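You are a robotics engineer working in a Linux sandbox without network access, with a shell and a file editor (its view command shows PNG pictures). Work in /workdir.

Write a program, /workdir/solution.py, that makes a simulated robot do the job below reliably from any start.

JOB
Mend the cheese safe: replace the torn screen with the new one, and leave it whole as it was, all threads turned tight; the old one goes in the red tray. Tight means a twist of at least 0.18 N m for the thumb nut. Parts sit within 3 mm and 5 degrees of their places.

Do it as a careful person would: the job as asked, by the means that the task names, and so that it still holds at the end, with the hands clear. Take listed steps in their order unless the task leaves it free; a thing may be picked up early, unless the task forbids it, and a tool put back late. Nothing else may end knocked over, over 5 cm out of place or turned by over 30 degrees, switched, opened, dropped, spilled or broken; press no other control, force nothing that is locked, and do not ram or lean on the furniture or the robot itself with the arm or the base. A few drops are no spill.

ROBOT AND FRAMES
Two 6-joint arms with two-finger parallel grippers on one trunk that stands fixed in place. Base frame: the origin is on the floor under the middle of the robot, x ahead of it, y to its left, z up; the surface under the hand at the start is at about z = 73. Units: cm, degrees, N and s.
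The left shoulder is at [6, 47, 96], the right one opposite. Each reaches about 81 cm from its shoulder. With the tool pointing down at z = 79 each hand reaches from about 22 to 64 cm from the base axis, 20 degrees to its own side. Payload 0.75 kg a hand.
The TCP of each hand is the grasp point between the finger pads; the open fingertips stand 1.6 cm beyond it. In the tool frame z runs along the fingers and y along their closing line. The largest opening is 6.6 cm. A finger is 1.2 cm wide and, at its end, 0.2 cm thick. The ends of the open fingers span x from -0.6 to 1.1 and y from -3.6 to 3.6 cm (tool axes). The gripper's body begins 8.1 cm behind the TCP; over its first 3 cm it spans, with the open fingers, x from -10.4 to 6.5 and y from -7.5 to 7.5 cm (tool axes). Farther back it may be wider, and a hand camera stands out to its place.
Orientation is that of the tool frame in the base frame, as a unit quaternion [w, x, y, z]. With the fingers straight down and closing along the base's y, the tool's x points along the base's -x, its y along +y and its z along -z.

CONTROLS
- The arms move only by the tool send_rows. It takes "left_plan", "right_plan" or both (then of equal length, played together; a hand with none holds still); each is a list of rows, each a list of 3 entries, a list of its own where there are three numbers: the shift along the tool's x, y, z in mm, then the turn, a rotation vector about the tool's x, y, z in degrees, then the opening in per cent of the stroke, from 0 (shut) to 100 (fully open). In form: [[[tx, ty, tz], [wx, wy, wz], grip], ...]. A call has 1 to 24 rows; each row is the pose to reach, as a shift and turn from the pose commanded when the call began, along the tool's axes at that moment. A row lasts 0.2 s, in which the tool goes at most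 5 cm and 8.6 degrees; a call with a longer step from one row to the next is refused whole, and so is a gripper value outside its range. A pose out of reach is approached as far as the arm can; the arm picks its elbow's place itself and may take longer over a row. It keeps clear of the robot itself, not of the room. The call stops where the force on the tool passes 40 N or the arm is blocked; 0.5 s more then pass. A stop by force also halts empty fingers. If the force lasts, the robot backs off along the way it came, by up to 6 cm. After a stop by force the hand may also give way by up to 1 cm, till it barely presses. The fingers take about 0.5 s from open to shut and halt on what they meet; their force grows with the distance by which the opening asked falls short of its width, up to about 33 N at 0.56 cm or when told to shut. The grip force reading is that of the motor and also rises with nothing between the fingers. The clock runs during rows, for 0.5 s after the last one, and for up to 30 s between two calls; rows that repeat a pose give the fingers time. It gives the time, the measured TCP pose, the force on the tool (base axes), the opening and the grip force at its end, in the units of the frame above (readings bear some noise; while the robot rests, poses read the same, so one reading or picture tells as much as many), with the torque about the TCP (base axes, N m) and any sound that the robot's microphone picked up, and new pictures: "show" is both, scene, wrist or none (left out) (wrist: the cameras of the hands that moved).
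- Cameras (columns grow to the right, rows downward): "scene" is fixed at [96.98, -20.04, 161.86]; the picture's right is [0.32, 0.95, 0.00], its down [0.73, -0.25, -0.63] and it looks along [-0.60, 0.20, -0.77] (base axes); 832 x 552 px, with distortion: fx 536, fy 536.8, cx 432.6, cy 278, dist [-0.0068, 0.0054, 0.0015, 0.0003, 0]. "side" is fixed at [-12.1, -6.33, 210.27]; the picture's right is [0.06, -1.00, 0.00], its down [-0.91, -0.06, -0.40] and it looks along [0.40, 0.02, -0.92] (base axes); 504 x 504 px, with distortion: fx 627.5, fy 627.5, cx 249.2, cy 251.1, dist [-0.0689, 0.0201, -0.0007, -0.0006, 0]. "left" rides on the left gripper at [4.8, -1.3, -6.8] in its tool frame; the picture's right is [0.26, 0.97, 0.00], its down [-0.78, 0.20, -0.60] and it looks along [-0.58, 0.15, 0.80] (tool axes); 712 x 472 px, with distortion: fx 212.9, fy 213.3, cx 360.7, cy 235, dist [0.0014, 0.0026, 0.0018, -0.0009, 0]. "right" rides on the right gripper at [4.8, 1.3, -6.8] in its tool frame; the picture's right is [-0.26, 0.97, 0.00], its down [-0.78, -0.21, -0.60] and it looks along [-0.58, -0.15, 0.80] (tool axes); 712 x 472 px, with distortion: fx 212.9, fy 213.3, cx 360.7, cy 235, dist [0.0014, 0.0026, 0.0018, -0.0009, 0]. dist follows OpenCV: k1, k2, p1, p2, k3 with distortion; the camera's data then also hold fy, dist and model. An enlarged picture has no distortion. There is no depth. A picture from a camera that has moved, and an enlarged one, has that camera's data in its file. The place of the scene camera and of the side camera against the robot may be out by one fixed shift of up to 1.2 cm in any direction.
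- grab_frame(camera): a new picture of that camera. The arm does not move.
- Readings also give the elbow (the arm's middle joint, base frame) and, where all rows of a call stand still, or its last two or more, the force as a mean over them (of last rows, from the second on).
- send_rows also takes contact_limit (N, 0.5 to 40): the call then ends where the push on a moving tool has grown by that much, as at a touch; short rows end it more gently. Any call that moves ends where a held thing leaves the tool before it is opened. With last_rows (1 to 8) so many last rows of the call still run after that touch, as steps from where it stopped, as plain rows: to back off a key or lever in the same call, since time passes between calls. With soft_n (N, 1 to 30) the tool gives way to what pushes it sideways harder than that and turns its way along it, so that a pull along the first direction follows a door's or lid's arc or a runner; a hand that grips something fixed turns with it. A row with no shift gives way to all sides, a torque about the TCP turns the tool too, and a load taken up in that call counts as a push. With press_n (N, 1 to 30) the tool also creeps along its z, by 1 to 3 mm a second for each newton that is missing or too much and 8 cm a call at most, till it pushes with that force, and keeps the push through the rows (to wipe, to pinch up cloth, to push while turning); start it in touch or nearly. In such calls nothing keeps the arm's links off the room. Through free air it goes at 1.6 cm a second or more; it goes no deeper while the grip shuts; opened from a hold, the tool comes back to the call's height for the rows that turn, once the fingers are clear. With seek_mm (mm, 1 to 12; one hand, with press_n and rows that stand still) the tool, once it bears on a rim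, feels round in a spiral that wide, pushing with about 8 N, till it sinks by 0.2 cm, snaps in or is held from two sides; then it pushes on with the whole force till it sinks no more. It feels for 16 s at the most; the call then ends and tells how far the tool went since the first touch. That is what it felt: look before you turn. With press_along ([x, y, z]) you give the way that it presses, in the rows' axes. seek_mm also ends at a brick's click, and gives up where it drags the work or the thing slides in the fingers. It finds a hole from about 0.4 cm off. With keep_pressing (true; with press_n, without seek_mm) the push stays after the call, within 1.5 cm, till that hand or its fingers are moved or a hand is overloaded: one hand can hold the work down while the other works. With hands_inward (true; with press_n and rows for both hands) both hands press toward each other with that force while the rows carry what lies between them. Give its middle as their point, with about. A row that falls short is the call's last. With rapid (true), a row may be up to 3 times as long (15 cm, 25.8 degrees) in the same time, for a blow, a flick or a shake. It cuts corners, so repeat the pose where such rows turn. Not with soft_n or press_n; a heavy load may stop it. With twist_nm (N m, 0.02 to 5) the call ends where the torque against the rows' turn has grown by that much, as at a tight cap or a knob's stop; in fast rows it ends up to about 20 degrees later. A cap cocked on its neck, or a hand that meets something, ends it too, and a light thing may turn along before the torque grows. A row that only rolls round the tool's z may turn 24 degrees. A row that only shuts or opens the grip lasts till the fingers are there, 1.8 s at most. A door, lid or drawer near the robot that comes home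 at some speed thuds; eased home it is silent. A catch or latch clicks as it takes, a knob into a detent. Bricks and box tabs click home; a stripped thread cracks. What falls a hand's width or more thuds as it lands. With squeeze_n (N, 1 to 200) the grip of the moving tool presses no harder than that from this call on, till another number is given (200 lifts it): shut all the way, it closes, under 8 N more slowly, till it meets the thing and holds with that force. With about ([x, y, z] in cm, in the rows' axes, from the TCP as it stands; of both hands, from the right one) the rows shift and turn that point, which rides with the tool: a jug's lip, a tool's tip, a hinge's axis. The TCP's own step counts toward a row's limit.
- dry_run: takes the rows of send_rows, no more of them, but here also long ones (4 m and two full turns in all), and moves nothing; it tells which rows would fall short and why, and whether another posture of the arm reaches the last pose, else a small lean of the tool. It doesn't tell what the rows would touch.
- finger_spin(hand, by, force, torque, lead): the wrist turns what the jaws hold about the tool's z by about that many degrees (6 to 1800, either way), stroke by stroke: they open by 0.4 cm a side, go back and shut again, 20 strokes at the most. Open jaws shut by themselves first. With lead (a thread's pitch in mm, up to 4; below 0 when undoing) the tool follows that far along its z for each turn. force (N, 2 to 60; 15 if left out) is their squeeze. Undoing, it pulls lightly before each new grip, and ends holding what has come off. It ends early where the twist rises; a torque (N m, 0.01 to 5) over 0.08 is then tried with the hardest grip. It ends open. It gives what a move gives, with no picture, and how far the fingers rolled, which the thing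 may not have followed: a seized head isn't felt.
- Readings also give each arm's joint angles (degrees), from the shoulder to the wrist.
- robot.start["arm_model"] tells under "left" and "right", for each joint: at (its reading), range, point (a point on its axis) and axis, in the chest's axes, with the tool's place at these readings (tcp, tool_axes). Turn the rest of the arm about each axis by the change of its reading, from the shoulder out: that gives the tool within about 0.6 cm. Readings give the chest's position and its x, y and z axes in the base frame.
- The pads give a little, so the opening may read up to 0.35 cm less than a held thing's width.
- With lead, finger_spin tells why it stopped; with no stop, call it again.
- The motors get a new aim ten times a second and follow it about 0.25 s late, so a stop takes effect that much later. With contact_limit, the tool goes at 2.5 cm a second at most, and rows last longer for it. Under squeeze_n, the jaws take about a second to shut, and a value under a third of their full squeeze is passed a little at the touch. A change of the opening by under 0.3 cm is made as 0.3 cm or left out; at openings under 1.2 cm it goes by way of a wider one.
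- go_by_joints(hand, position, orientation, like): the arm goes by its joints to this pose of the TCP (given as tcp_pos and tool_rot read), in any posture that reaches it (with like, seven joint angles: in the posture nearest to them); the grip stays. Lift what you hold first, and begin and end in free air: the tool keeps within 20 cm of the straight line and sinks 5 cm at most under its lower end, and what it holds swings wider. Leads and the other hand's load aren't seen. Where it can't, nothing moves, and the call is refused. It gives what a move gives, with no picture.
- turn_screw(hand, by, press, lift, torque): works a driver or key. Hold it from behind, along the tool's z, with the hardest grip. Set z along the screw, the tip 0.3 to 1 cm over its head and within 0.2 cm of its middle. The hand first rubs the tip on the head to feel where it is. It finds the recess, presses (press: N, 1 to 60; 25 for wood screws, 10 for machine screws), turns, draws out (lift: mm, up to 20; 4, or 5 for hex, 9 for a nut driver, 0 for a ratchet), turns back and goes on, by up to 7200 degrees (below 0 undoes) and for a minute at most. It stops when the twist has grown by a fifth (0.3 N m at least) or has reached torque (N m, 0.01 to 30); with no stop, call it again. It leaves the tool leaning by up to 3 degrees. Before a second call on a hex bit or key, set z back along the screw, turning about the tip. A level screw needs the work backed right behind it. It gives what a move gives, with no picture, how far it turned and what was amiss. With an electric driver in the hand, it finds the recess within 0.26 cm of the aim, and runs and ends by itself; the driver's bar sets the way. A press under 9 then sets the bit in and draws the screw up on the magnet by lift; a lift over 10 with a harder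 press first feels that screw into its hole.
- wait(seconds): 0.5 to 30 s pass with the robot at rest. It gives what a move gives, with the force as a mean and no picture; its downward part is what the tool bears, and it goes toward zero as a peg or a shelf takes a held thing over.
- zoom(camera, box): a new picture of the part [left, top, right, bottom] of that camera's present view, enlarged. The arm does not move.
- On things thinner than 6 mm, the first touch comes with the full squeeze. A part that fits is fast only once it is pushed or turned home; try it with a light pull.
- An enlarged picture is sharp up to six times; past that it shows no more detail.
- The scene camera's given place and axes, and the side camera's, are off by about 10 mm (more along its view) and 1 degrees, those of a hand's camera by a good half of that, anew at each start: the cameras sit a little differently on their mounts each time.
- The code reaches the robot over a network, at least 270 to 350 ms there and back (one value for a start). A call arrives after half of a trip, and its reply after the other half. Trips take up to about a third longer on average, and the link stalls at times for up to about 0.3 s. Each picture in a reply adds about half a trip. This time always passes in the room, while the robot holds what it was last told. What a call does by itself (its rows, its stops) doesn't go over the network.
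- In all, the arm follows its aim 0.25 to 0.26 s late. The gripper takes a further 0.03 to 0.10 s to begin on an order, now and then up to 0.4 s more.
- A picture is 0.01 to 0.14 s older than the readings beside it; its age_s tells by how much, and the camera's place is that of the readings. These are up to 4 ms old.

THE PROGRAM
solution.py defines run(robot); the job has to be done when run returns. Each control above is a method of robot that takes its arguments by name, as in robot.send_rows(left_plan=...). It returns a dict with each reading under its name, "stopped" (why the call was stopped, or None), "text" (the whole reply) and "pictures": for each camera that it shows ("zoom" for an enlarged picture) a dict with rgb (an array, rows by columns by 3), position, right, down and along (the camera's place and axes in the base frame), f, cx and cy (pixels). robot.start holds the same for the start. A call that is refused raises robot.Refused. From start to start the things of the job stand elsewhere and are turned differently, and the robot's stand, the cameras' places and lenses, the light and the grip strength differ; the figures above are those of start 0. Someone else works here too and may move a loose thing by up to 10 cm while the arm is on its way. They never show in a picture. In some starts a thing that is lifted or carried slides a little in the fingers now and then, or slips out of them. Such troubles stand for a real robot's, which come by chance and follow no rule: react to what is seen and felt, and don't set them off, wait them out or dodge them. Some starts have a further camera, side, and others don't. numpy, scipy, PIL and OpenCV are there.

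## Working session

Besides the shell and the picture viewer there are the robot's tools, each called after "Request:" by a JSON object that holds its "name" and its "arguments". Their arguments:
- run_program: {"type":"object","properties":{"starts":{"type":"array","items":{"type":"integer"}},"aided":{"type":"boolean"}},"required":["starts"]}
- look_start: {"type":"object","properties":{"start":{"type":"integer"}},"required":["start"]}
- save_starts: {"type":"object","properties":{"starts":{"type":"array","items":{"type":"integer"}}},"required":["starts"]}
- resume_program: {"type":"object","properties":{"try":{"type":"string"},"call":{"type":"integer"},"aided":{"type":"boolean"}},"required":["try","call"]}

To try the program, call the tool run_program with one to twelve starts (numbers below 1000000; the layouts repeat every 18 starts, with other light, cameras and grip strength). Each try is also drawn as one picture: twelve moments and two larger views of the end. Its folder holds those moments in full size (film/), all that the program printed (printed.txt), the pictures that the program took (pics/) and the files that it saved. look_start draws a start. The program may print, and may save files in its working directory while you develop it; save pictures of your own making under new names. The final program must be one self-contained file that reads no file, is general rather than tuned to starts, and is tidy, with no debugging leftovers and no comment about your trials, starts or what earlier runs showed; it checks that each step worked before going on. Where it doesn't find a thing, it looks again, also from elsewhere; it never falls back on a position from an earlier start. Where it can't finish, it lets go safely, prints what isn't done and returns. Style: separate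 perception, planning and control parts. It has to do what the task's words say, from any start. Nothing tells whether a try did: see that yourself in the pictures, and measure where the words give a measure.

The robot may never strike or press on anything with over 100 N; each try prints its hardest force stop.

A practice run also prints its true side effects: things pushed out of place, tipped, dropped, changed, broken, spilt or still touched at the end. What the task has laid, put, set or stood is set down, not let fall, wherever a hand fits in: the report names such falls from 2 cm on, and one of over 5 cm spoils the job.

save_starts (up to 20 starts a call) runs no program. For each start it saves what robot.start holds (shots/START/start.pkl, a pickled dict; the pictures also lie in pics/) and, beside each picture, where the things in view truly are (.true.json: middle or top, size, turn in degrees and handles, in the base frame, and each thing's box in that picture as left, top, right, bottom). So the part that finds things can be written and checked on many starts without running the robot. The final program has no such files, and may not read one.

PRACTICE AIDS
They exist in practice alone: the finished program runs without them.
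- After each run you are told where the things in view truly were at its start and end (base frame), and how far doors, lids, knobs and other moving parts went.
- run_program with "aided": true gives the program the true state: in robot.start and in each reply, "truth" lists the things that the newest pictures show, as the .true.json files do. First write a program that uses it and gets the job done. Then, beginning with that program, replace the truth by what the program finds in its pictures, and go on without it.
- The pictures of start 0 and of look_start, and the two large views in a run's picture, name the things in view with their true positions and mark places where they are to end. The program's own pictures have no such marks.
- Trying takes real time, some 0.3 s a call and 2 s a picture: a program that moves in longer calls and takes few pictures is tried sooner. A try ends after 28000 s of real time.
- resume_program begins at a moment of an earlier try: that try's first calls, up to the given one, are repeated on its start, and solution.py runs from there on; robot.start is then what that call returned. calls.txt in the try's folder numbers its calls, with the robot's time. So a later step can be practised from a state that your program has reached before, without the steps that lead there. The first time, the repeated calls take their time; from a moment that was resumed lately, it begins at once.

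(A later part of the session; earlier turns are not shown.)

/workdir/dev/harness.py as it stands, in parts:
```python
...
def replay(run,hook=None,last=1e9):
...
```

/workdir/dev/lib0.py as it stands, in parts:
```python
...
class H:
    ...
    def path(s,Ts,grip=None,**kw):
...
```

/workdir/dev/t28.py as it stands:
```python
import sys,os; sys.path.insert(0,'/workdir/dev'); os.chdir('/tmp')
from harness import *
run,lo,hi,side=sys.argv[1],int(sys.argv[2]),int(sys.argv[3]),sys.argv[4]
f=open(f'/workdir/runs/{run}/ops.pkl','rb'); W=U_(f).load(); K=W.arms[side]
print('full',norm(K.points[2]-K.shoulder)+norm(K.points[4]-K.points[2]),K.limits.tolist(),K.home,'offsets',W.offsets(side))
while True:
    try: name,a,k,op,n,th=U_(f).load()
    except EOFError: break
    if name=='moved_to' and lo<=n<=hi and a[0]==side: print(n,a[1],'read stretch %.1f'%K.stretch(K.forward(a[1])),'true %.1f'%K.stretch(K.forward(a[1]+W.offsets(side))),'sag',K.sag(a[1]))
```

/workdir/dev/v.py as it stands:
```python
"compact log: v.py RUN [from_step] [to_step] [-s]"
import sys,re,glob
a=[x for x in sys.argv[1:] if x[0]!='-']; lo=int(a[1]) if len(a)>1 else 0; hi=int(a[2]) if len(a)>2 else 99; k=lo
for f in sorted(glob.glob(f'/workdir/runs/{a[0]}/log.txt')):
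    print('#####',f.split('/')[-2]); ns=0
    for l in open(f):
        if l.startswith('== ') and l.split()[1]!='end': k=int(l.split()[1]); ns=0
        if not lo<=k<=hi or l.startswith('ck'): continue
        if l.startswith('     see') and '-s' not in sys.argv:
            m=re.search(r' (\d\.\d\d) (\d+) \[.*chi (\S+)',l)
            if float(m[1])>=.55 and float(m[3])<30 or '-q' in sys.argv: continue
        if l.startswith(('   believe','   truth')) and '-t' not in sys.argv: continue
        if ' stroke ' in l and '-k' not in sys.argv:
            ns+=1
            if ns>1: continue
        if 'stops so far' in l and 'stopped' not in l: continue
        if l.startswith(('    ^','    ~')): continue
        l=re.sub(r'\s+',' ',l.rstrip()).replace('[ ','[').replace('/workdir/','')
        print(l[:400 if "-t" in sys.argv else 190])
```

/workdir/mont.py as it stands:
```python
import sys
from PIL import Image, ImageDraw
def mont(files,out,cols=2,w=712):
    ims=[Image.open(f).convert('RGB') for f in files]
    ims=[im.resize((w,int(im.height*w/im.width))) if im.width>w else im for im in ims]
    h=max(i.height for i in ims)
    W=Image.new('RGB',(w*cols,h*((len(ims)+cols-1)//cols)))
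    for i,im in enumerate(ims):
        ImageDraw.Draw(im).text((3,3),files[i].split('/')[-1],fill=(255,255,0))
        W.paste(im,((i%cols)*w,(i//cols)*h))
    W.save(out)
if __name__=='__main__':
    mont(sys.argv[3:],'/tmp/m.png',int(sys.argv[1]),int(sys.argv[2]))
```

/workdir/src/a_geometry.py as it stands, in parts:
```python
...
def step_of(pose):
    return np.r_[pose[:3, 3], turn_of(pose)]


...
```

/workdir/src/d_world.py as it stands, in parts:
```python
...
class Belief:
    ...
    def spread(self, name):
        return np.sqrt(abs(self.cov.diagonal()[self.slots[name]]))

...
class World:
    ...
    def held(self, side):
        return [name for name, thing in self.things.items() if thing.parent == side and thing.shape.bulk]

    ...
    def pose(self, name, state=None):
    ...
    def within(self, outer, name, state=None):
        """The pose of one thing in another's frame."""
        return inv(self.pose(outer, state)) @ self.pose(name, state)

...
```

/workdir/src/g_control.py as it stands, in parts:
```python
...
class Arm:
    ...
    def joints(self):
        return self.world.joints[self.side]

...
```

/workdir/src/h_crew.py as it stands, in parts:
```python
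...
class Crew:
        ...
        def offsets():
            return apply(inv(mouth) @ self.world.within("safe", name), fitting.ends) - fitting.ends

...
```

```bash
cd /workdir; cat dev/t25.py; python dev/t25.py 028_start11 516 540 "thumb nut" "cheese safe" | cut -c1-200; grep -n "see 5[2-4][0-9] " runs/028_start11/log.txt | sed 's/  */ /g' | cut -c1-120 | head -50
```

```text
import sys,os; sys.path.insert(0,'/workdir/dev'); os.chdir('/tmp')
from harness import *
run,lo,hi=sys.argv[1],int(sys.argv[2]),int(sys.argv[3]); names=sys.argv[4:]
f=open(f'/workdir/runs/{run}/ops.pkl','rb'); W=U_(f).load()
while True:
    try: name,a,k,op,n,th=U_(f).load()
    except EOFError: break
    if name=='moved_to' and lo<=n<=hi: print(n,'move',a[0],W.arms[a[0]].forward(a[1])[:3,3],op[a[0]])
    if name=='picture' and lo<=n<=hi:
        print(n,a[0],*[f"[{t['name']} {t.get('centre')} {t.get('yaw')} {t.get('tilt')}]" for t in th if t['name'] in names])
516 left [cheese safe [41.6, 4.5, 81.8] -110.0 0] [thumb nut [36.9, 14.6, 92.9] 97.0 0] [thumb nut [49.8, -49.1, 73.8] 74.0 0]
517 move left [36.97 13.9  93.88] 2.48
518 left [cheese safe [41.6, 4.5, 81.8] -110.0 0] [thumb nut [36.9, 14.5, 92.9] 97.0 1] [thumb nut [49.8, -49.1, 73.8] 74.0 0]
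519 move left [36.93 13.95 93.29] 2.48
520 left [cheese safe [41.6, 4.5, 81.8] -110.0 0] [thumb nut [36.8, 14.6, 92.3] 97.0 1] [thumb nut [49.8, -49.1, 73.8] 74.0 0]
521 move left [37.06 13.89 92.99] 2.48
522 left [cheese safe [41.6, 4.5, 81.8] -110.0 0] [thumb nut [37.0, 14.5, 92.0] 97.0 1] [thumb nut [49.8, -49.1, 73.8] 74.0 0]
523 move left [37.54 13.39 92.34] 2.48
524 left [cheese safe [41.6, 4.5, 81.8] -110.0 0] [thumb nut [37.4, 14.0, 91.4] 95.0 7] [thumb nut [49.8, -49.1, 73.8] 74.0 0]
525 move left [38.37 13.25 91.07] 2.45
526 left [cheese safe [41.6, 4.5, 81.8] -110.0 0] [thumb nut [38.3, 13.8, 90.2] 85.0 30] [thumb nut [49.8, -49.1, 73.8] 74.0 0]
527 move left [38.36 13.42 93.17] 2.42
528 move left [38.33 13.29 93.62] 2.42
529 move left [36.29 14.37 93.31] 2.42
530 left [cheese safe [41.6, 4.5, 81.8] -110.0 0] [thumb nut [36.8, 14.8, 92.2] 90.0 3] [thumb nut [49.8, -49.1, 73.8] 74.0 0]
531 move left [36.35 14.33 92.87] 2.42
532 left [cheese safe [41.6, 4.5, 81.8] -110.0 0] [thumb nut [36.8, 14.8, 91.8] 89.0 3] [thumb nut [49.8, -49.1, 73.8] 74.0 0]
533 move left [36.29 14.18 92.92] 2.42
534 move left [36.86 13.53 92.42] 2.42
535 left [cheese safe [41.6, 4.5, 81.8] -110.0 0] [thumb nut [37.4, 14.0, 91.4] 89.0 0] [thumb nut [49.8, -49.1, 73.8] 74.0 0]
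536 move left [37.58 14.24 91.48] 2.42
537 left [cheese safe [41.6, 4.6, 81.8] -110.0 0] [thumb nut [38.2, 14.6, 90.6] 86.0 24] [thumb nut [49.8, -49.1, 73.8] 74.0 0]
538 move left [37.47 14.27 93.42] 2.42
539 move left [35.26 14.92 92.19] 2.42
540 left [cheese safe [41.6, 4.6, 81.8] -110.0 0] [thumb nut [36.3, 15.5, 91.3] 89.0 10] [thumb nut [49.8, -49.1, 73.8] 74.0 0]
567: see 520 left second nut 0.89 50 [-0. 0. 0. 0.08 -0.06 -0.02] chi 0.0
568: see 520 left safe 0.95 190 [ 0.03 0.04 0.01 -0.01 -0.02 0.05] chi 0.2
569: see 522 left second nut 0.95 53 [-0. -0. 0. 0.08 -0.03 -0.02] chi 0.0
570: see 522 left safe 0.95 192 [ 0. -0.07 0.04 -0.08 -0.04 -0.06] chi 0.5
571: see 524 left second nut 0.83 49 [ 0.01 0.03 -0.03 0.04 0.57 0.01] chi 0.2
572: see 524 left safe 0.95 208 [ 0.04 0.01 -0.01 0.02 -0.02 0.07] chi 0.1
575: see 526 left second nut 0.47 22 [-0.06 0.02 -0.05 0.02 0.39 0. ] chi 0.3
576: see 526 left second nut 0.47 22 [-0.06 0.02 -0.05 0.02 0.39 0. ] chi 0.3
577: see 526 left second nut 0.58 26 [ 0.07 0.08 -0.23 0.12 3.97 -0.02] chi 0.7
578: see 526 left second nut 0.33 16 [-0.04 0.01 -0.06 0.02 0.27 0.01] chi 0.2
579: see 526 left second nut 0.64 28 [-0.03 0.05 -0.03 0.03 0.43 0.01] chi 0.3
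580: see 526 left second nut 0.34 16 [ 0.01 -0.02 -0.04 -0.01 0.05 -0. ] chi 0.1
581: see 526 left second nut 0.70 32 [0.01 0.04 0.01 0.02 0.23 0.02] chi 0.2
582: see 526 left second nut 0.48 24 [ 0.2 0.05 -0. -0. 0.1 0.03] chi 2.2
583: see 526 left second nut 0.78 40 [0.09 0.06 0.11 0.03 0.63 0.01] chi 1.5
584: see 526 left second nut 0.41 14 [-0.12 0.04 -0.02 -0.04 -0.15 0.03] chi 0.9
585: see 526 left second nut 0.82 55 [ 0.08 0.01 0.26 -0.02 -0.67 0.02] chi 3.2
586: see 526 left second nut 0.57 26 [-0.15 0.07 0. -0.01 0.36 0.04] chi 1.3
587: see 526 left second nut 0.48 30 [ 0.07 0.03 0.16 -0.08 -0.97 0.02] chi 1.5
588: see 526 left second nut 0.45 20 [-0.08 0.06 0.03 0.03 -0.09 0.01] chi 0.7
589: see 526 left second nut 0.36 19 [ 0.02 0.04 -0.01 -0.08 -0.11 0.02] chi 0.2
590: see 526 left second nut 0.82 55 [ 0.08 0.01 0.26 -0.02 -0.67 0.02] chi 3.2
591: see 526 left safe 0.93 202 [0.03 0.05 0. 0.05 0. 0.25] chi 0.3
593: see 530 left second nut 0.78 49 [-0.05 -0.01 0.03 -0.03 -0.06 0.01] chi 0.1
594: see 530 left safe 0.70 157 [ 0.15 0.17 0.1 0.31 -0.42 0.22] chi 7.2
595: see 532 left second nut 0.66 44 [-0.05 0. 0.03 -0.02 0.23 0.01] chi 0.1
596: see 532 left safe 0.79 172 [ 0.05 0. 0.06 -0.05 -0.09 0. ] chi 0.5
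597: see 535 left second nut 0.69 46 [-0.04 0.01 0.03 -0.02 0.38 0.02] chi 0.1
598: see 535 left safe 0.95 232 [ 0.04 -0.02 -0.06 -0.05 0.17 -0.13] chi 1.9
601: see 537 left second nut 0.31 17 [ 0.08 -0. 0.1 0. 0.46 -0.01] chi 0.8
602: see 537 left second nut 0.31 17 [ 0.08 -0. 0.1 0. 0.46 -0.01] chi 0.8
603: see 537 left second nut 0.66 35 [ 0.03 0.33 -0.06 0.56 6.77 0.07] chi 2.1
604: see 537 left second nut 0.39 20 [ 0.15 -0.02 0.12 0.02 0.53 -0.01] chi 1.8
605: see 537 left second nut 0.54 28 [0.01 0.03 0.02 0.2 1.38 0. ] chi 0.5
606: see 537 left second nut 0.46 13 [-0.13 0.01 -0.2 0.04 0.73 0. ] chi 2.4
607: see 537 left second nut 0.43 24 [ 0. -0.02 0.03 0.02 -1. -0.01] chi 0.3
608: see 537 left second nut 0.29 8 [-0.15 0.01 -0.17 0.03 0.5 0. ] chi 2.1
609: see 537 left second nut 0.70 44 [ 0.07 -0.02 0.22 0.31 0.74 -0.02] chi 2.6
610: see 537 left second nut 0.15 4 [-0.02 -0.01 -0.02 -0. 0.05 -0. ] chi 0.0
611: see 537 left second nut 0.64 43 [ 0.02 -0. 0.2 0.07 -0.08 -0. ] chi 1.8
612: see 537 left second nut 0.15 4 [-0.06 -0.01 -0.04 -0. -0.05 -0. ] chi 0.2
613: see 537 left second nut 0.41 23 [ 0. -0.04 0.26 0.05 -1.1 -0.02] chi 3.4
614: see 537 left second nut 0.16 5 [-0.13 0.01 -0.02 -0.03 -0.41 0.01] chi 0.9
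615: see 537 left second nut 0.45 17 [ 0.04 -0.01 -0.04 -0.01 -0.09 -0.01] chi 0.2
616: see 537 left second nut 0.70 44 [ 0.07 -0.02 0.22 0.31 0.74 -0.02] chi 2.6
617: see 537 left safe 0.96 222 [-0.04 0.1 0.02 0.09 -0.08 -0.63] chi 1.4
619: see 540 left second nut 0.73 51 [ 0.03 -0. -0.01 -0.17 1.48 -0.01] chi 0.5
620: see 540 left safe 0.23 55 [ 0.48 0.04 -0.2 0.24 0.26 1.55] chi 27.8
621: see 540 left safe 0.38 108 [-0.64 -0.58 -0.45 0.59 0.47 -4.63] chi 9.8
```

```bash
cd /workdir; grep -n "see 5[4-6][0-9] " runs/028_start11/log.txt | sed 's/  */ /g' | cut -c1-110 | grep -v "second nut" | head -30; python dev/t25.py 028_start11 540 562 "thumb nut" "cheese safe" | cut -c1-140; python mont.py 2 700 runs/028_start11/dbg_0540_left.jpg runs/028_start11/dbg_0558_left.jpg runs/028_start11/dbg_0560_left.jpg runs/028_start0/dbg_0676_left.jpg; ls runs/028_start11/dbg_05[4-6]* runs/028_start0/dbg_06[5-7]*
```

```text
620: see 540 left safe 0.23 55 [ 0.48 0.04 -0.2 0.24 0.26 1.55] chi 27.8
621: see 540 left safe 0.38 108 [-0.64 -0.58 -0.45 0.59 0.47 -4.63] chi 9.8
623: see 552 right safe 0.90 266 [-0.41 -0.29 0.17 0.08 -0.23 7.78] chi 4.0
624: see 554 right safe 0.95 275 [-0.04 0.12 -0.04 0.07 0.04 0.01] chi 0.6
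540 left [cheese safe [41.6, 4.6, 81.8] -110.0 0] [thumb nut [36.3, 15.5, 91.3] 89.0 10] [thumb nut [49.8, -49.1, 73.8] 74.0 0]
541 move left [35.17 14.88 92.21] 2.42
542 move right [ 26.88 -36.62 110.37] 3.97
543 move left [35.17 15.27 91.99] 2.42
544 move left [ 37.87  41.28 106.53] 2.42
545 move left [ 29.09  37.53 106.24] 2.42
546 scene [cheese safe [42.1, 4.4, 81.8] -112.0 0] [thumb nut [30.0, 37.2, 105.6] 109.0 36] [thumb nut [49.8, -49.1, 73.8] 74.0 0]
547 right [cheese safe [42.1, 4.4, 81.8] -112.0 0] [thumb nut [30.0, 37.2, 105.6] 109.0 36] [thumb nut [49.8, -49.1, 73.8] 74.0 0]
548 left [cheese safe [42.1, 4.4, 81.8] -112.0 0] [thumb nut [30.1, 37.2, 105.6] 109.0 36] [thumb nut [49.8, -49.1, 73.8] 74.0 0]
549 side [cheese safe [42.1, 4.4, 81.8] -112.0 0] [thumb nut [30.1, 37.2, 105.6] 109.0 36] [thumb nut [49.8, -49.1, 73.8] 74.0 0]
550 move left [ 56.54  39.22 115.69] 2.42
551 move right [ 38.64  -0.16 106.53] 3.97
552 right [cheese safe [42.1, 4.4, 81.8] -112.0 0] [thumb nut [58.0, 40.4, 114.8] -174.0 35] [thumb nut [49.8, -49.1, 73.8] 74.0 0]
553 move right [ 42.54  -3.28 106.38] 3.97
554 right [cheese safe [42.1, 4.4, 81.8] -112.0 0] [thumb nut [58.0, 40.4, 114.8] -174.0 35] [thumb nut [49.8, -49.1, 73.8] 74.0 0]
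555 left [cheese safe [42.1, 4.4, 81.8] -112.0 0] [thumb nut [58.0, 40.4, 114.8] -174.0 35] [thumb nut [49.8, -49.1, 73.8] 74.0 0]
556 move left [ 55.62  33.78 118.74] 2.42
557 move left [60.89 28.19 89.12] 2.42
558 move left [60.55 28.18 88.83] 2.42
559 left [cheese safe [42.1, 4.4, 81.8] -112.0 0] [thumb nut [61.6, 28.6, 88.0] 103.0 65] [thumb nut [49.8, -49.1, 73.8] 74.0 0]
560 left [cheese safe [42.1, 4.4, 81.8] -112.0 0] [thumb nut [61.6, 28.6, 88.0] 103.0 65] [thumb nut [49.8, -49.1, 73.8] 74.0 0]
561 move left [60.54 28.21 88.85] 2.42
562 move right [ 42.68  -3.29 106.43] 3.97
runs/028_start0/dbg_0652_left.jpg
runs/028_start0/dbg_0653_left.jpg
runs/028_start0/dbg_0668_right.jpg
runs/028_start0/dbg_0670_right.jpg
runs/028_start0/dbg_0671_left.jpg
runs/028_start0/dbg_0675_left.jpg
runs/028_start0/dbg_0676_left.jpg
runs/028_start11/dbg_0540_left.jpg
runs/028_start11/dbg_0552_right.jpg
runs/028_start11/dbg_0554_right.jpg
runs/028_start11/dbg_0555_left.jpg
runs/028_start11/dbg_0559_left.jpg
runs/028_start11/dbg_0560_left.jpgTraceback (most recent call last):
  File "/workdir/mont.py", line 13, in <module>
    mont(sys.argv[3:],'/tmp/m.png',int(sys.argv[1]),int(sys.argv[2]))
    ~~~~^^^^^^^^^^^^^^^^^^^^^^^^^^^^^^^^^^^^^^^^^^^^^^^^^^^^^^^^^^^^^
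  File "/workdir/mont.py", line 4, in mont
    ims=[Image.open(f).convert('RGB') for f in files]
         ~~~~~~~~~~^^^
    fp = builtins.open(filename, "rb")
FileNotFoundError: [Errno 2] No such file or directory: 'runs/028_start11/dbg_0558_left.jpg'
```

```bash
cd /workdir; cat > dev/t29.py <<'E'
import sys,os; sys.path.insert(0,'/workdir/dev'); os.chdir('/tmp')
import harness
from harness import *
harness.SAVE[0]=False
run,last=sys.argv[1],int(sys.argv[2])
W=replay(run,last=last)
for n in list(W.things)+['left','right']: print(n,W.things[n].parent if n in W.things else '',step_of(W.pose(n)),W.belief.spread(n))
for s in OTHER:
    print(s,W.offsets(s),W.joints[s],[ (h,step_of(W.within(s,h))) for h in W.held(s)])
E
python dev/t29.py 028_start11 556; python dev/t28.py 028_start11 553 560 left; cat runs/028_start11/calls.txt | sed -n 555,560p | cut -c1-400
```

```text
table None [ 0.    0.   72.86  0.    0.    0.  ] [0.   0.   0.04 0.   0.   0.  ]
scene camera None [  62.06 -109.44  207.32 -136.65  -19.      7.74] [0.28 0.32 0.2  0.11 0.09 0.08]
right camera right [  41.98  -10.91  110.19  -15.82 -153.67  -91.93] [0.02 0.02 0.02 0.05 0.11 0.14]
left camera left [ 57.02  29.75 111.65 -29.4   36.9  118.8 ] [0.01 0.01 0.01 0.04 0.06 0.08]
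side camera None [  41.59   63.61  155.61   -9.68 -166.13   61.14] [0.16 0.13 0.1  0.08 0.09 0.08]
safe table [ 41.98   4.31  72.86   0.     0.   -22.25] [0.15 0.15 0.   0.   0.   0.6 ]
first nut table [ 49.8  -49.08  72.86   0.     0.   -74.96] [0.11 0.14 0.   0.   0.   0.  ]
second nut left [ 57.14  36.07 118.39   8.83 -73.49  59.36] [0.07 0.05 0.11 0.95 1.52 0.91]
holder table [47.69 31.   72.86  0.    0.   -4.01] [0.09 0.11 0.   0.   0.   0.29]
tray table [ 40.54 -23.32  72.86   0.     0.   -88.88] [0.1  0.1  0.   0.   0.   0.37]
first nut stud safe [ 46.22  -5.79  89.06   0.     0.   -22.25] [0.1 0.1 0.  0.  0.  0. ]
second nut stud safe [ 37.74  14.42  89.06   0.     0.   -22.25] [0.1 0.1 0.  0.  0.  0. ]
torn screen tray [ 40.54 -23.32 -27.14   0.     0.   -88.88] [0. 0. 0. 0. 0. 0.]
left  [ 56.29  34.74 118.02 -42.9   44.74  32.67] [0.05 0.09 0.14 0.04 0.09 0.13]
right  [  42.53   -2.96  105.41 -118.73  108.52   26.22] [0.05 0.09 0.12 0.05 0.07 0.18]
left [-0.85 -0.09  0.14  2.2   1.52  0.18] [  34.2    34.19   73.52   61.22 -104.45  -51.2 ] [('second nut', array([   0.45,    0.08,    1.56,   -3.95, -127.19,    2.97]))]
right [ 1.6   0.34  0.32 -4.16 -0.91  1.63] [ 42.14  34.96  41.94  23.39  87.15 -51.6 ] []
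full 60.59250300173045 [[-175.0, 175.0], [-104.0, 70.0], [2.0, 178.0], [-175.0, 175.0], [-105.0, 126.0], [-175.0, 175.0]] [ 60.    13.38  66.5    0.09 101.45  59.77] offsets [0. 0. 0. 0. 0. 0.]
556 [  34.2    34.19   73.52   61.22 -104.45  -51.2 ] read stretch 51.9 true 51.9 sag [0.   1.13 0.52 0.29 0.04 0.29]
557 [  30.12   32.53   90.33  113.61  -38.03 -175.5 ] read stretch 46.7 true 46.7 sag [ 0.    1.19  0.58  0.15 -0.02 -0.58]
558 [  30.08   32.11   91.56  113.11  -37.03 -175.2 ] read stretch 46.3 true 46.3 sag [ 0.    1.18  0.58  0.14 -0.02 -0.58]
555 1114.5 s grab_frame
556 1117.1 s send_rows
557 1122.0 s send_rows
558 1123.0 s send_rows
559 1123.3 s grab_frame
560 1123.9 s grab_frame
```

```bash
cd /workdir; python dev/t28.py 028_start11 526 552 left | cut -c1-100; python dev/t28.py 028_start0 636 676 left | cut -c1-100;  python dev/t25.py 028_start0 636 676 "thumb nut" "cheese safe" | grep -v move | cut -c1-140 | head -12
```

```text
full 60.59250300173045 [[-175.0, 175.0], [-104.0, 70.0], [2.0, 178.0], [-175.0, 175.0], [-105.0, 126
527 [46.83 21.82 84.71 -1.89 70.1  -0.9 ] read stretch 48.6 true 48.6 sag [ 0.    1.09  0.58  0.01  
528 [46.81 21.57 84.21 -1.5  70.62 -0.9 ] read stretch 48.7 true 48.7 sag [ 0.    1.09  0.59  0.01  
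529 [ 47.64   4.46 115.54  -2.29  29.13   0.8 ] read stretch 37.2 true 37.2 sag [ 0.    0.91  0.6   
531 [ 47.62   4.89 116.08  -2.4   27.79   0.7 ] read stretch 36.9 true 36.9 sag [ 0.    0.91  0.59  
533 [ 47.91   4.87 116.11  -2.9   27.51   0.9 ] read stretch 36.9 true 36.9 sag [ 0.    0.91  0.59  
534 [ 47.93   6.03 116.84  -3.49  22.92   1.5 ] read stretch 36.6 true 36.6 sag [ 0.    0.92  0.59  
536 [ 45.7    6.84 118.19   2.4   20.05  -5.7 ] read stretch 36.1 true 36.1 sag [ 0.    0.92  0.58 -
538 [ 45.72   4.67 116.62   2.3   24.01  -5.8 ] read stretch 36.7 true 36.7 sag [ 0.    0.92  0.6  -
539 [ 47.66   1.08 132.49   0.7   -2.9   -2.2 ] read stretch 29.7 true 29.7 sag [ 0.    0.81  0.55 -
541 [ 47.68   1.01 132.62  -3.7   -3.09   1.7 ] read stretch 29.7 true 29.7 sag [ 0.    0.81  0.55 -
543 [ 47.38   0.85 132.74  -2.2   -2.09  -0.2 ] read stretch 29.6 true 29.6 sag [ 0.    0.81  0.55 -
544 [  30.82  -24.65  123.8   138.81  -60.12 -139.  ] read stretch 33.6 true 33.6 sag [ 0.    0.62  
545 [  27.48  -32.1   120.82  173.29  -74.61 -175.1 ] read stretch 34.9 true 34.9 sag [ 0.    0.53  
550 [  31.72   24.96   72.79   92.99  -91.72 -101.6 ] read stretch 52.1 true 52.1 sag [ 0.    1.1   
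full 60.58180655538177 [[-175.0, 175.0], [-104.0, 70.0], [2.0, 178.0], [-175.0, 175.0], [-105.0, 126
636 [42.33 45.44 50.53 -3.82 56.75 -1.1 ] read stretch 57.1 true 57.1 sag [ 0.    1.39  0.66  0.02  
638 [42.34 45.28 48.71 -3.92 59.12 -1.2 ] read stretch 57.4 true 57.4 sag [ 0.    1.39  0.66  0.02  
639 [42.35 45.1  48.29 -4.01 59.39 -1.2 ] read stretch 57.4 true 57.4 sag [ 0.    1.39  0.66  0.02  
640 [42.54 30.19 89.12 -5.5   6.51 -0.1 ] read stretch 47.1 true 47.1 sag [ 0.    1.24  0.64 -0.    
642 [ 43.64  29.96  96.94  -3.2  -11.99  -1.8 ] read stretch 44.4 true 44.4 sag [ 0.    1.2   0.61 -
644 [ 44.49  30.35  98.07  55.7  -18.9  -34.7 ] read stretch 44.0 true 44.0 sag [0.   1.18 0.59 0.1 
645 [  41.93   20.05   97.71  158.51  -35.01 -145.8 ] read stretch 44.1 true 44.1 sag [ 0.    1.09  
646 [  41.94   20.06   97.73  158.41  -34.92 -145.7 ] read stretch 44.1 true 44.1 sag [ 0.    1.09  
648 [  41.77   15.84   92.3   161.4   -42.46 -154.  ] read stretch 46.1 true 46.1 sag [ 0.    1.1   
650 [  40.41   17.     87.91  172.7   -49.91 -124.9 ] read stretch 47.5 true 47.5 sag [ 0.    1.1   
651 [  40.37   22.37   87.68  172.59  -44.7  -124.1 ] read stretch 47.6 true 47.6 sag [ 0.    1.13  
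654 [  40.37   22.41   87.59  172.59  -44.69 -124.1 ] read stretch 47.6 true 47.6 sag [ 0.    1.14  
656 [  56.41   24.52   71.96  101.94 -104.46  -83.  ] read stretch 52.3 true 52.3 sag [ 0.    1.05  
657 [  56.42   24.51   71.94  101.83 -104.44  -83.  ] read stretch 52.3 true 52.3 sag [ 0.    1.05  
658 [  56.81   24.54   75.22  100.42 -101.19  -83.3 ] read stretch 51.4 true 51.4 sag [ 0.    1.05  
663 [ 59.97  62.5   16.1   46.01 -68.   -98.2 ] read stretch 60.5 true 60.5 sag [ 0.    1.4   0.59  
664 [  52.28    4.58   90.28   98.22  -43.74 -164.9 ] read stretch 46.7 true 46.7 sag [ 0.    1.03  
665 [ 28.98  25.09  46.29 -94.5  -56.1   29.8 ] read stretch 57.8 true 57.8 sag [ 0.    1.14  0.6  -
666 [  24.93   39.39   20.13 -116.31  -65.38   58.  ] read stretch 60.4 true 60.4 sag [ 0.    1.22  
672 [  23.17   40.68   15.8  -112.5   -69.95   55.1 ] read stretch 60.5 true 60.5 sag [ 0.    1.19  
673 [  33.81   50.97   37.97 -175.4   -44.99  163.6 ] read stretch 58.9 true 58.9 sag [ 0.    1.47  
674 [  34.3    51.02   41.29 -175.6   -42.32  166.2 ] read stretch 58.5 true 58.5 sag [ 0.    1.47  
637 left [cheese safe [45.8, 12.9, 81.8] -88.0 0] [thumb nut [37.7, 20.4, 90.0] 127.0 0] [thumb nut [54.8, 5.0, 91.0] 119.0 31]
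641 left [cheese safe [45.8, 12.9, 81.8] -88.0 0] [thumb nut [37.7, 20.4, 90.0] 127.0 0] [thumb nut [53.7, 5.7, 91.7] 121.0 4]
643 left [cheese safe [45.8, 12.9, 81.8] -88.0 0] [thumb nut [37.7, 20.4, 90.0] 127.0 0] [thumb nut [53.1, 5.3, 91.4] 121.0 7]
649 left [cheese safe [43.7, 15.1, 81.8] -95.0 0] [thumb nut [36.7, 23.5, 90.0] 120.0 0] [thumb nut [48.9, 15.5, 96.4] 141.0 11]
652 left [cheese safe [43.7, 15.1, 81.8] -95.0 0] [thumb nut [36.7, 23.5, 90.0] 120.0 0] [thumb nut [48.9, 13.5, 92.7] 167.0 33]
653 left [cheese safe [43.7, 15.1, 81.8] -95.0 0] [thumb nut [36.7, 23.5, 90.0] 120.0 0] [thumb nut [48.9, 13.5, 92.7] 167.0 33]
659 scene [cheese safe [43.7, 15.1, 81.8] -95.0 0] [thumb nut [36.7, 23.5, 90.0] 120.0 0] [thumb nut [47.1, 23.3, 111.1] -156.0 33]
660 right [cheese safe [43.7, 15.1, 81.8] -95.0 0] [thumb nut [36.7, 23.5, 90.0] 120.0 0] [thumb nut [47.1, 23.3, 111.1] -156.0 33]
661 left [cheese safe [43.7, 15.1, 81.8] -95.0 0] [thumb nut [36.7, 23.5, 90.0] 120.0 0] [thumb nut [47.1, 23.3, 111.1] -156.0 33]
662 side [cheese safe [43.7, 15.1, 81.8] -95.0 0] [thumb nut [36.7, 23.5, 90.0] 120.0 0] [thumb nut [47.1, 23.3, 111.1] -156.0 33]
668 right [cheese safe [43.7, 15.1, 81.8] -95.0 0] [thumb nut [36.7, 23.5, 90.0] 120.0 0] [thumb nut [54.8, 7.5, 130.4] 51.0 73]
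670 right [cheese safe [43.7, 15.1, 81.8] -95.0 0] [thumb nut [36.7, 23.5, 90.0] 120.0 0] [thumb nut [54.8, 7.5, 130.4] 51.0 73]
```

```bash
cd /workdir; python dev/v.py 028_start14 2 3 -q | grep -v "felt" | cut -c1-200 | grep -v "^ File\|^ ~\|^ return\|^ self" | head -50; python dev/t25.py 028_start14 110 336 "thumb nut" | grep -v move | awk '{k=$0; sub(/^[0-9]+ [a-z]+ /,"",k); if (k!=p) print; p=k}' | cut -c1-140 | grep -v "90\.[0-9]\].*90\.[0-9]\]" | head -50
```

```text
##### 028_start14
== 2 take off the first nut n66 t120.8 real 158
n66 t120.8 plan left 24 -117.92 38.08
n83 t157.1 stroke first nut -0.02 [0.04 0.08 0. ] -0.02 [-15.7 19.4 -3.4] 2.44
n149 t348.5 grasp first nut left 2.44 31.2
n154 t358.5 park first nut [40. 75. 73.17]
== 3 take off the second nut n163 t375.2 real 836
n163 t375.2 plan right 24 -11.53 144.47
n178 t407.9 stroke second nut 0.01 [0.05 0.06 -0. ] -0.01 [-14.6 -21.3 -2.7] 2.47
n229 t583.8 grasp second nut right 2.5 30.7
n234 t594.4 park second nut [52. -23. 73.23]
 !! call 235 send_rows {'stopped': 'stopped in row 5 (right hand): the held thing left the tool; the commanded pose is now the measured one', 'heard': 'thud, thud'}
n235 t596.3 SETBACK Stopped('the right arm stopped in row 5 (right hand): the held thing left the tool; the commanded pose is now the measured one')
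 !! call 236 wait {'heard': 'thud'}
n260 t631.6 SETBACK Trouble('the second nut was not found')
n284 t663.1 SETBACK Trouble('the second nut was not found')
n310 t700.2 SETBACK Trouble('the second nut was not found')
n334 t731.6 SETBACK Trouble('the second nut was not found')
Traceback (most recent call last):
core.Trouble: the second nut was not found

157 left [thumb nut [29.1, 7.0, 90.0] -35.0 0] [thumb nut [39.5, 75.3, 79.3] -180.0 1]
159 left [thumb nut [29.1, 7.0, 90.0] -35.0 0] [thumb nut [39.4, 75.2, 74.6] -180.0 1]
163 left [thumb nut [29.1, 7.0, 90.0] -35.0 0] [thumb nut [39.6, 75.4, 73.8] -180.0 0]
180 right [thumb nut [29.1, 6.9, 90.0] 121.0 0] [thumb nut [39.6, 75.4, 73.8] -180.0 0]
184 right [thumb nut [29.1, 6.9, 90.1] -82.0 0] [thumb nut [39.6, 75.4, 73.8] -180.0 0]
187 right [thumb nut [29.0, 7.0, 90.1] 74.0 0] [thumb nut [39.6, 75.4, 73.8] -180.0 0]
191 right [thumb nut [29.0, 7.0, 90.2] -131.0 0] [thumb nut [39.6, 75.4, 73.8] -180.0 0]
195 right [thumb nut [29.0, 7.0, 90.2] 27.0 0] [thumb nut [39.6, 75.4, 73.8] -180.0 0]
198 right [thumb nut [29.0, 7.1, 90.3] -174.0 0] [thumb nut [39.6, 75.4, 73.8] -180.0 0]
201 right [thumb nut [29.0, 7.0, 90.3] -18.0 0] [thumb nut [39.6, 75.4, 73.8] -180.0 0]
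204 right [thumb nut [28.9, 7.1, 90.3] 138.0 0] [thumb nut [39.6, 75.4, 73.8] -180.0 0]
207 right [thumb nut [28.9, 7.1, 90.4] -65.0 0] [thumb nut [39.6, 75.4, 73.8] -180.0 0]
210 right [thumb nut [28.9, 7.2, 90.4] 95.0 0] [thumb nut [39.6, 75.4, 73.8] -180.0 0]
213 right [thumb nut [28.9, 7.1, 90.5] -109.0 0] [thumb nut [39.6, 75.4, 73.8] -180.0 0]
218 right [thumb nut [28.9, 7.0, 90.5] 46.0 0] [thumb nut [39.6, 75.4, 73.8] -180.0 0]
222 right [thumb nut [28.9, 7.1, 90.6] -156.0 0] [thumb nut [39.6, 75.4, 73.8] -180.0 0]
225 right [thumb nut [28.8, 7.2, 90.6] 2.0 0] [thumb nut [39.6, 75.4, 73.8] -180.0 0]
228 right [thumb nut [28.8, 7.4, 90.6] 158.0 0] [thumb nut [39.6, 75.4, 73.8] -180.0 0]
230 right [thumb nut [28.8, 7.3, 90.6] 158.0 0] [thumb nut [39.6, 75.4, 73.8] -180.0 0]
239 scene [thumb nut [56.3, -259.0, 1.3] -81.0 90] [thumb nut [39.6, 75.4, 73.8] -180.0 0]
240 right [thumb nut [39.6, 75.4, 73.8] -180.0 0]
```

View /workdir/runs/028_start14/film.png

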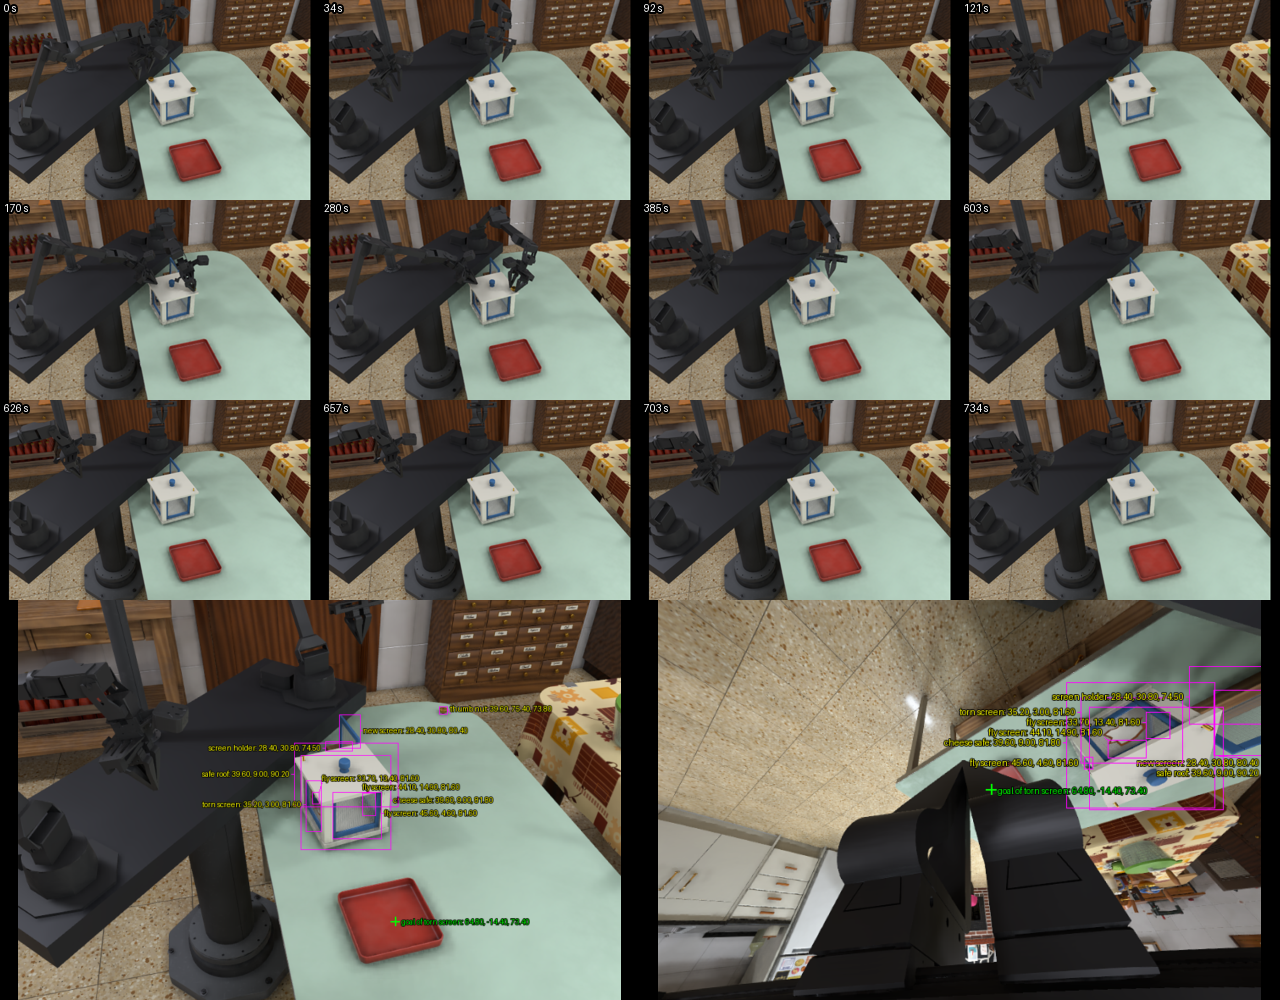

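```bash
cd /workdir; for s in 8 10; do python dev/v.py 028_start$s 7 7 -q | grep -v "felt" | cut -c1-170 | grep -v "^ File\|^ ~\|^ return\|^ self" | head -50; done; grep -h "SETBACK\|heard" runs/028_start{7,9,12,13,15,17}/log.txt | cut -c1-170; grep -c felt runs/028_start*/log.txt
```

```text
##### 028_start8
== 7 put in the new screen n255 t513.3 real 1001
n255 t513.3 hold left 14.0 2.7 [0. 1.06 12.51 122.05 122.05 -10.68]
n264 t526.7 grasp new screen left 0.59 30.7
n287 t565.6 ends [0.05 0.27 0.6 0.12 0.21 1.83] visionerr [-0.37 0.14 -0.07]
n290 t574.1 ends [0.02 0.03 0.07 -0.03 -0.02 1.19] visionerr [-0.37 0.05 -0.04]
n293 t580.9 ends [0.23 0.05 0.03 0.26 0. 1.13] visionerr [-0.32 0.11 0.01]
n296 t587.6 ends [0.27 -0.09 -0.01 0.19 -0.12 0.88] visionerr [-0.34 0.09 -0.03]
n299 t596.0 ends [0.24 -0.23 2.36 0.23 -0.26 3.26] visionerr [-0.37 -0.07 2.45]
n299 t596.0 SETBACK Trouble('the new screen would not go into its place')
n318 t619.2 ends [-1.63 -0.48 1.73 -0.32 -0.61 0.31] visionerr [-0.43 0.25 2.63]
n321 t626.7 ends [-1.52 -0.53 1.8 -0.52 -0.64 0.34] visionerr [-0.49 0.09 2.58]
n321 t626.7 SETBACK Trouble('the new screen would not go into its place')
n345 t673.4 ends [-0.77 -0.96 1.72 -0.77 -0.97 2.29] visionerr [-0.72 -0.85 2.95]
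n348 t682.0 ends [-0.78 -1.15 1.75 -0.78 -1.15 2.06] visionerr [-0.79 -0.91 2.85]
n351 t690.5 ends [-0.83 0.4 0.48 -0.82 0.14 3.15] visionerr [-0.81 -0.49 2.74]
n351 t690.5 SETBACK Trouble('the new screen would not go into its place')
n375 t739.1 ends [0.58 -1.07 2.19 0.25 -1.15 0.78] visionerr [0.08 -0.27 2.7 ]
n378 t747.5 ends [0.79 -1.04 1.43 0.37 -1.08 0.45] visionerr [0.16 -0.22 2.57]
n381 t755.9 SETBACK Moved('the safe is not where it was')
n394 t782.4 found safe [39.42 -1.54 73.04 0. 0. -31.14]
n394 t782.4 SETBACK Trouble('there is no clear way for the left arm')
Traceback (most recent call last):
core.Trouble: there is no clear way for the left arm

##### 028_start10
== 7 put in the new screen n252 t531.3 real 1005
n252 t531.3 hold left 14.0 2.7 [-0. -0. 12.52 -127.28 -127.28 -0. ]
n260 t543.2 grasp new screen left 0.59 33.2
n280 t573.0 ends [-0.15 0.49 0.59 -0.11 0.45 1.67] visionerr [-0.05 0.03 -0.04]
n283 t580.0 ends [-0.21 0.45 -0.08 -0.27 0.4 1.04] visionerr [-0.05 0. -0.09]
n286 t587.0 ends [-0.16 0.49 -0.04 -0.11 0.45 1.05] visionerr [-0.01 0.05 -0.07]
n289 t594.0 ends [-0.09 0.5 -0.33 -0.18 0.45 0.83] visionerr [-0. 0.01 -0.02]
n292 t601.0 ends [-0.29 0.31 0.59 -0.25 0.27 1.63] visionerr [-0.04 0.04 -0.06]
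n295 t608.1 ends [-0.08 0.56 0.3 -0.06 0.51 1.47] visionerr [-0.01 0.02 0.01]
n298 t615.1 ends [-0.09 0.53 -0.13 -0.11 0.49 1. ] visionerr [-0.02 0.02 -0.04]
n301 t622.1 ends [-0.08 0.31 -0.35 -0.13 0.27 0.69] visionerr [0. 0.03 -0. ]
n304 t629.1 ends [-0.07 0.02 -0.57 -0.11 -0.01 0.32] visionerr [-0.06 -0.01 0.01]
n307 t636.2 ends [-0.09 0.19 -0.55 -0.08 0.18 -0.05] visionerr [-0.05 0.01 -0.05]
n310 t643.2 ends [-0.05 0.34 -0.55 -0.03 0.33 -0.07] visionerr [-0.04 -0.08 -0.07]
n313 t650.3 ends [-0.09 0.08 -0.21 -0.09 0.08 -0.16] visionerr [-0.11 -0.18 0.16]
n316 t657.3 ends [-0.37 0.66 -0.01 -0.34 0.59 1.28] visionerr [-0.02 -0.07 -0.04]
n319 t664.4 ends [-0.41 0.53 -0.1 -0.47 0.49 0.99] visionerr [-0.03 -0.01 -0.03]
n322 t671.3 ends [-0.28 0.55 -0.4 -0.26 0.51 0.65] visionerr [0.01 -0.06 -0.05]
n325 t678.4 ends [-0.19 0.4 0.7 -0.23 0.37 1.68] visionerr [-0.02 0.03 -0.07]
n328 t685.6 ends [-0.29 0.48 0.24 -0.26 0.43 1.36] visionerr [-0.08 0.07 -0.07]
n331 t692.7 ends [-0.15 0.38 -0.01 -0.14 0.34 1.08] visionerr [-0.04 0.05 -0.04]
n334 t699.7 ends [-0.21 0.48 -0.22 -0.18 0.44 0.89] visionerr [-0.02 0.03 -0.04]
n337 t706.7 ends [-0.08 0.51 -0.46 -0.23 0.46 0.65] visionerr [-0.01 -0.04 -0.07]
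n340 t713.6 ends [-0.2 0.32 0.56 -0.16 0.28 1.61] visionerr [-0.1 0.04 -0.08]
n343 t720.6 ends [-0.09 0.5 0.27 -0.1 0.45 1.39] visionerr [-0.05 0.01 -0.04]
n346 t727.6 ends [-0.23 0.53 -0.1 -0.24 0.49 1.02] visionerr [0.02 -0.03 -0.02]
n349 t734.6 ends [-0.11 0.53 -0.35 -0.07 0.48 0.78] visionerr [-0.01 0.01 -0.06]
n352 t741.6 ends [-0.32 0.3 0.66 -0.32 0.27 1.7 ] visionerr [-0.09 0. -0.09]
n355 t748.6 ends [-0.25 0.5 0.25 -0.22 0.45 1.42] visionerr [-0.06 -0.04 -0.04]
n358 t755.6 ends [-0.09 0.34 0.02 -0.12 0.31 1.06] visionerr [-0.01 0.01 -0.03]
n361 t762.6 ends [-0.04 0.54 -0.32 -0.05 0.49 0.82] visionerr [-0.01 0.01 -0.02]
n364 t769.6 ends [-0.57 0.45 0.6 -0.51 0.41 1.69] visionerr [-0.05 -0.01 -0.03]
n367 t776.7 ends [-0.03 0.52 0.45 -0.09 0.47 1.59] visionerr [-0.01 -0.01 -0.05]
n370 t783.7 ends [-0.13 0.44 -0.11 -0.14 0.39 0.98] visionerr [-0. -0.01 -0.04]
n373 t790.6 ends [-0.21 0.57 -0.4 -0.22 0.52 0.78] visionerr [-0.03 0.01 -0.09]
n376 t797.6 ends [-0.24 0.34 0.68 -0.26 0.3 1.72] visionerr [-0.01 -0.02 -0.07]
n379 t804.6 ends [-0.04 0.44 0.35 -0.05 0.4 1.44] visionerr [-0.04 -0.05 -0.07]
n382 t811.6 ends [-0.12 0.57 -0.12 -0.1 0.52 1.06] visionerr [-0. -0.06 -0.1 ]
n382 t811.6 SETBACK Trouble('the new screen would not go into its place')
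n401 t835.4 ends [-0.1 -0.18 1.77 -0.09 -0.24 0.52] visionerr [0.02 -0.03 -0.03]
n404 t842.4 ends [-0.03 0.1 1.28 -0.03 0.07 0.4 ] visionerr [-0.06 0.02 -0.02]
n407 t849.4 ends [-0.07 0.08 0.91 -0.06 0.05 -0.01] visionerr [-0.02 0.04 -0.02]
n410 t856.4 ends [-0.7 0.48 0.46 -0.68 0.47 -0.04] visionerr [-0.05 0.04 -0.05]
n413 t863.5 ends [-0.58 0.65 0.17 -0.55 0.65 -0. ] visionerr [0.05 0.09 -0.07]
n416 t870.4 ends [-0.1 0.38 0.58 -0.07 0.34 1.52] visionerr [0.01 0.02 -0.01]
n419 t877.4 ends [-0.15 0.61 0.27 -0.2 0.56 1.42] visionerr [-0.03 0.03 -0.03]
n422 t884.5 ends [-0.15 0.33 -0.11 -0.23 0.29 1. ] visionerr [-0.01 0.06 -0.03]
n425 t891.5 ends [0.04 0.46 -0.35 0.1 0.42 0.77] visionerr [0.05 0.03 -0.06]
n428 t898.5 ends [-0.07 0.25 -0.63 -0.11 0.21 0.3 ] visionerr [0.01 0.04 -0.03]
n216 t533.9 SETBACK Stopped('the left arm stopped in row 8 (left hand): the held thing left the tool; the commanded pose is now the measured one')
runs/028_start0/log.txt:19
runs/028_start10/log.txt:69
runs/028_start11/log.txt:40
runs/028_start12/log.txt:15
runs/028_start13/log.txt:15
runs/028_start14/log.txt:0
runs/028_start15/log.txt:15
runs/028_start17/log.txt:37
runs/028_start6/log.txt:15
runs/028_start7/log.txt:20
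runs/028_start8/log.txt:13
runs/028_start9/log.txt:16
```

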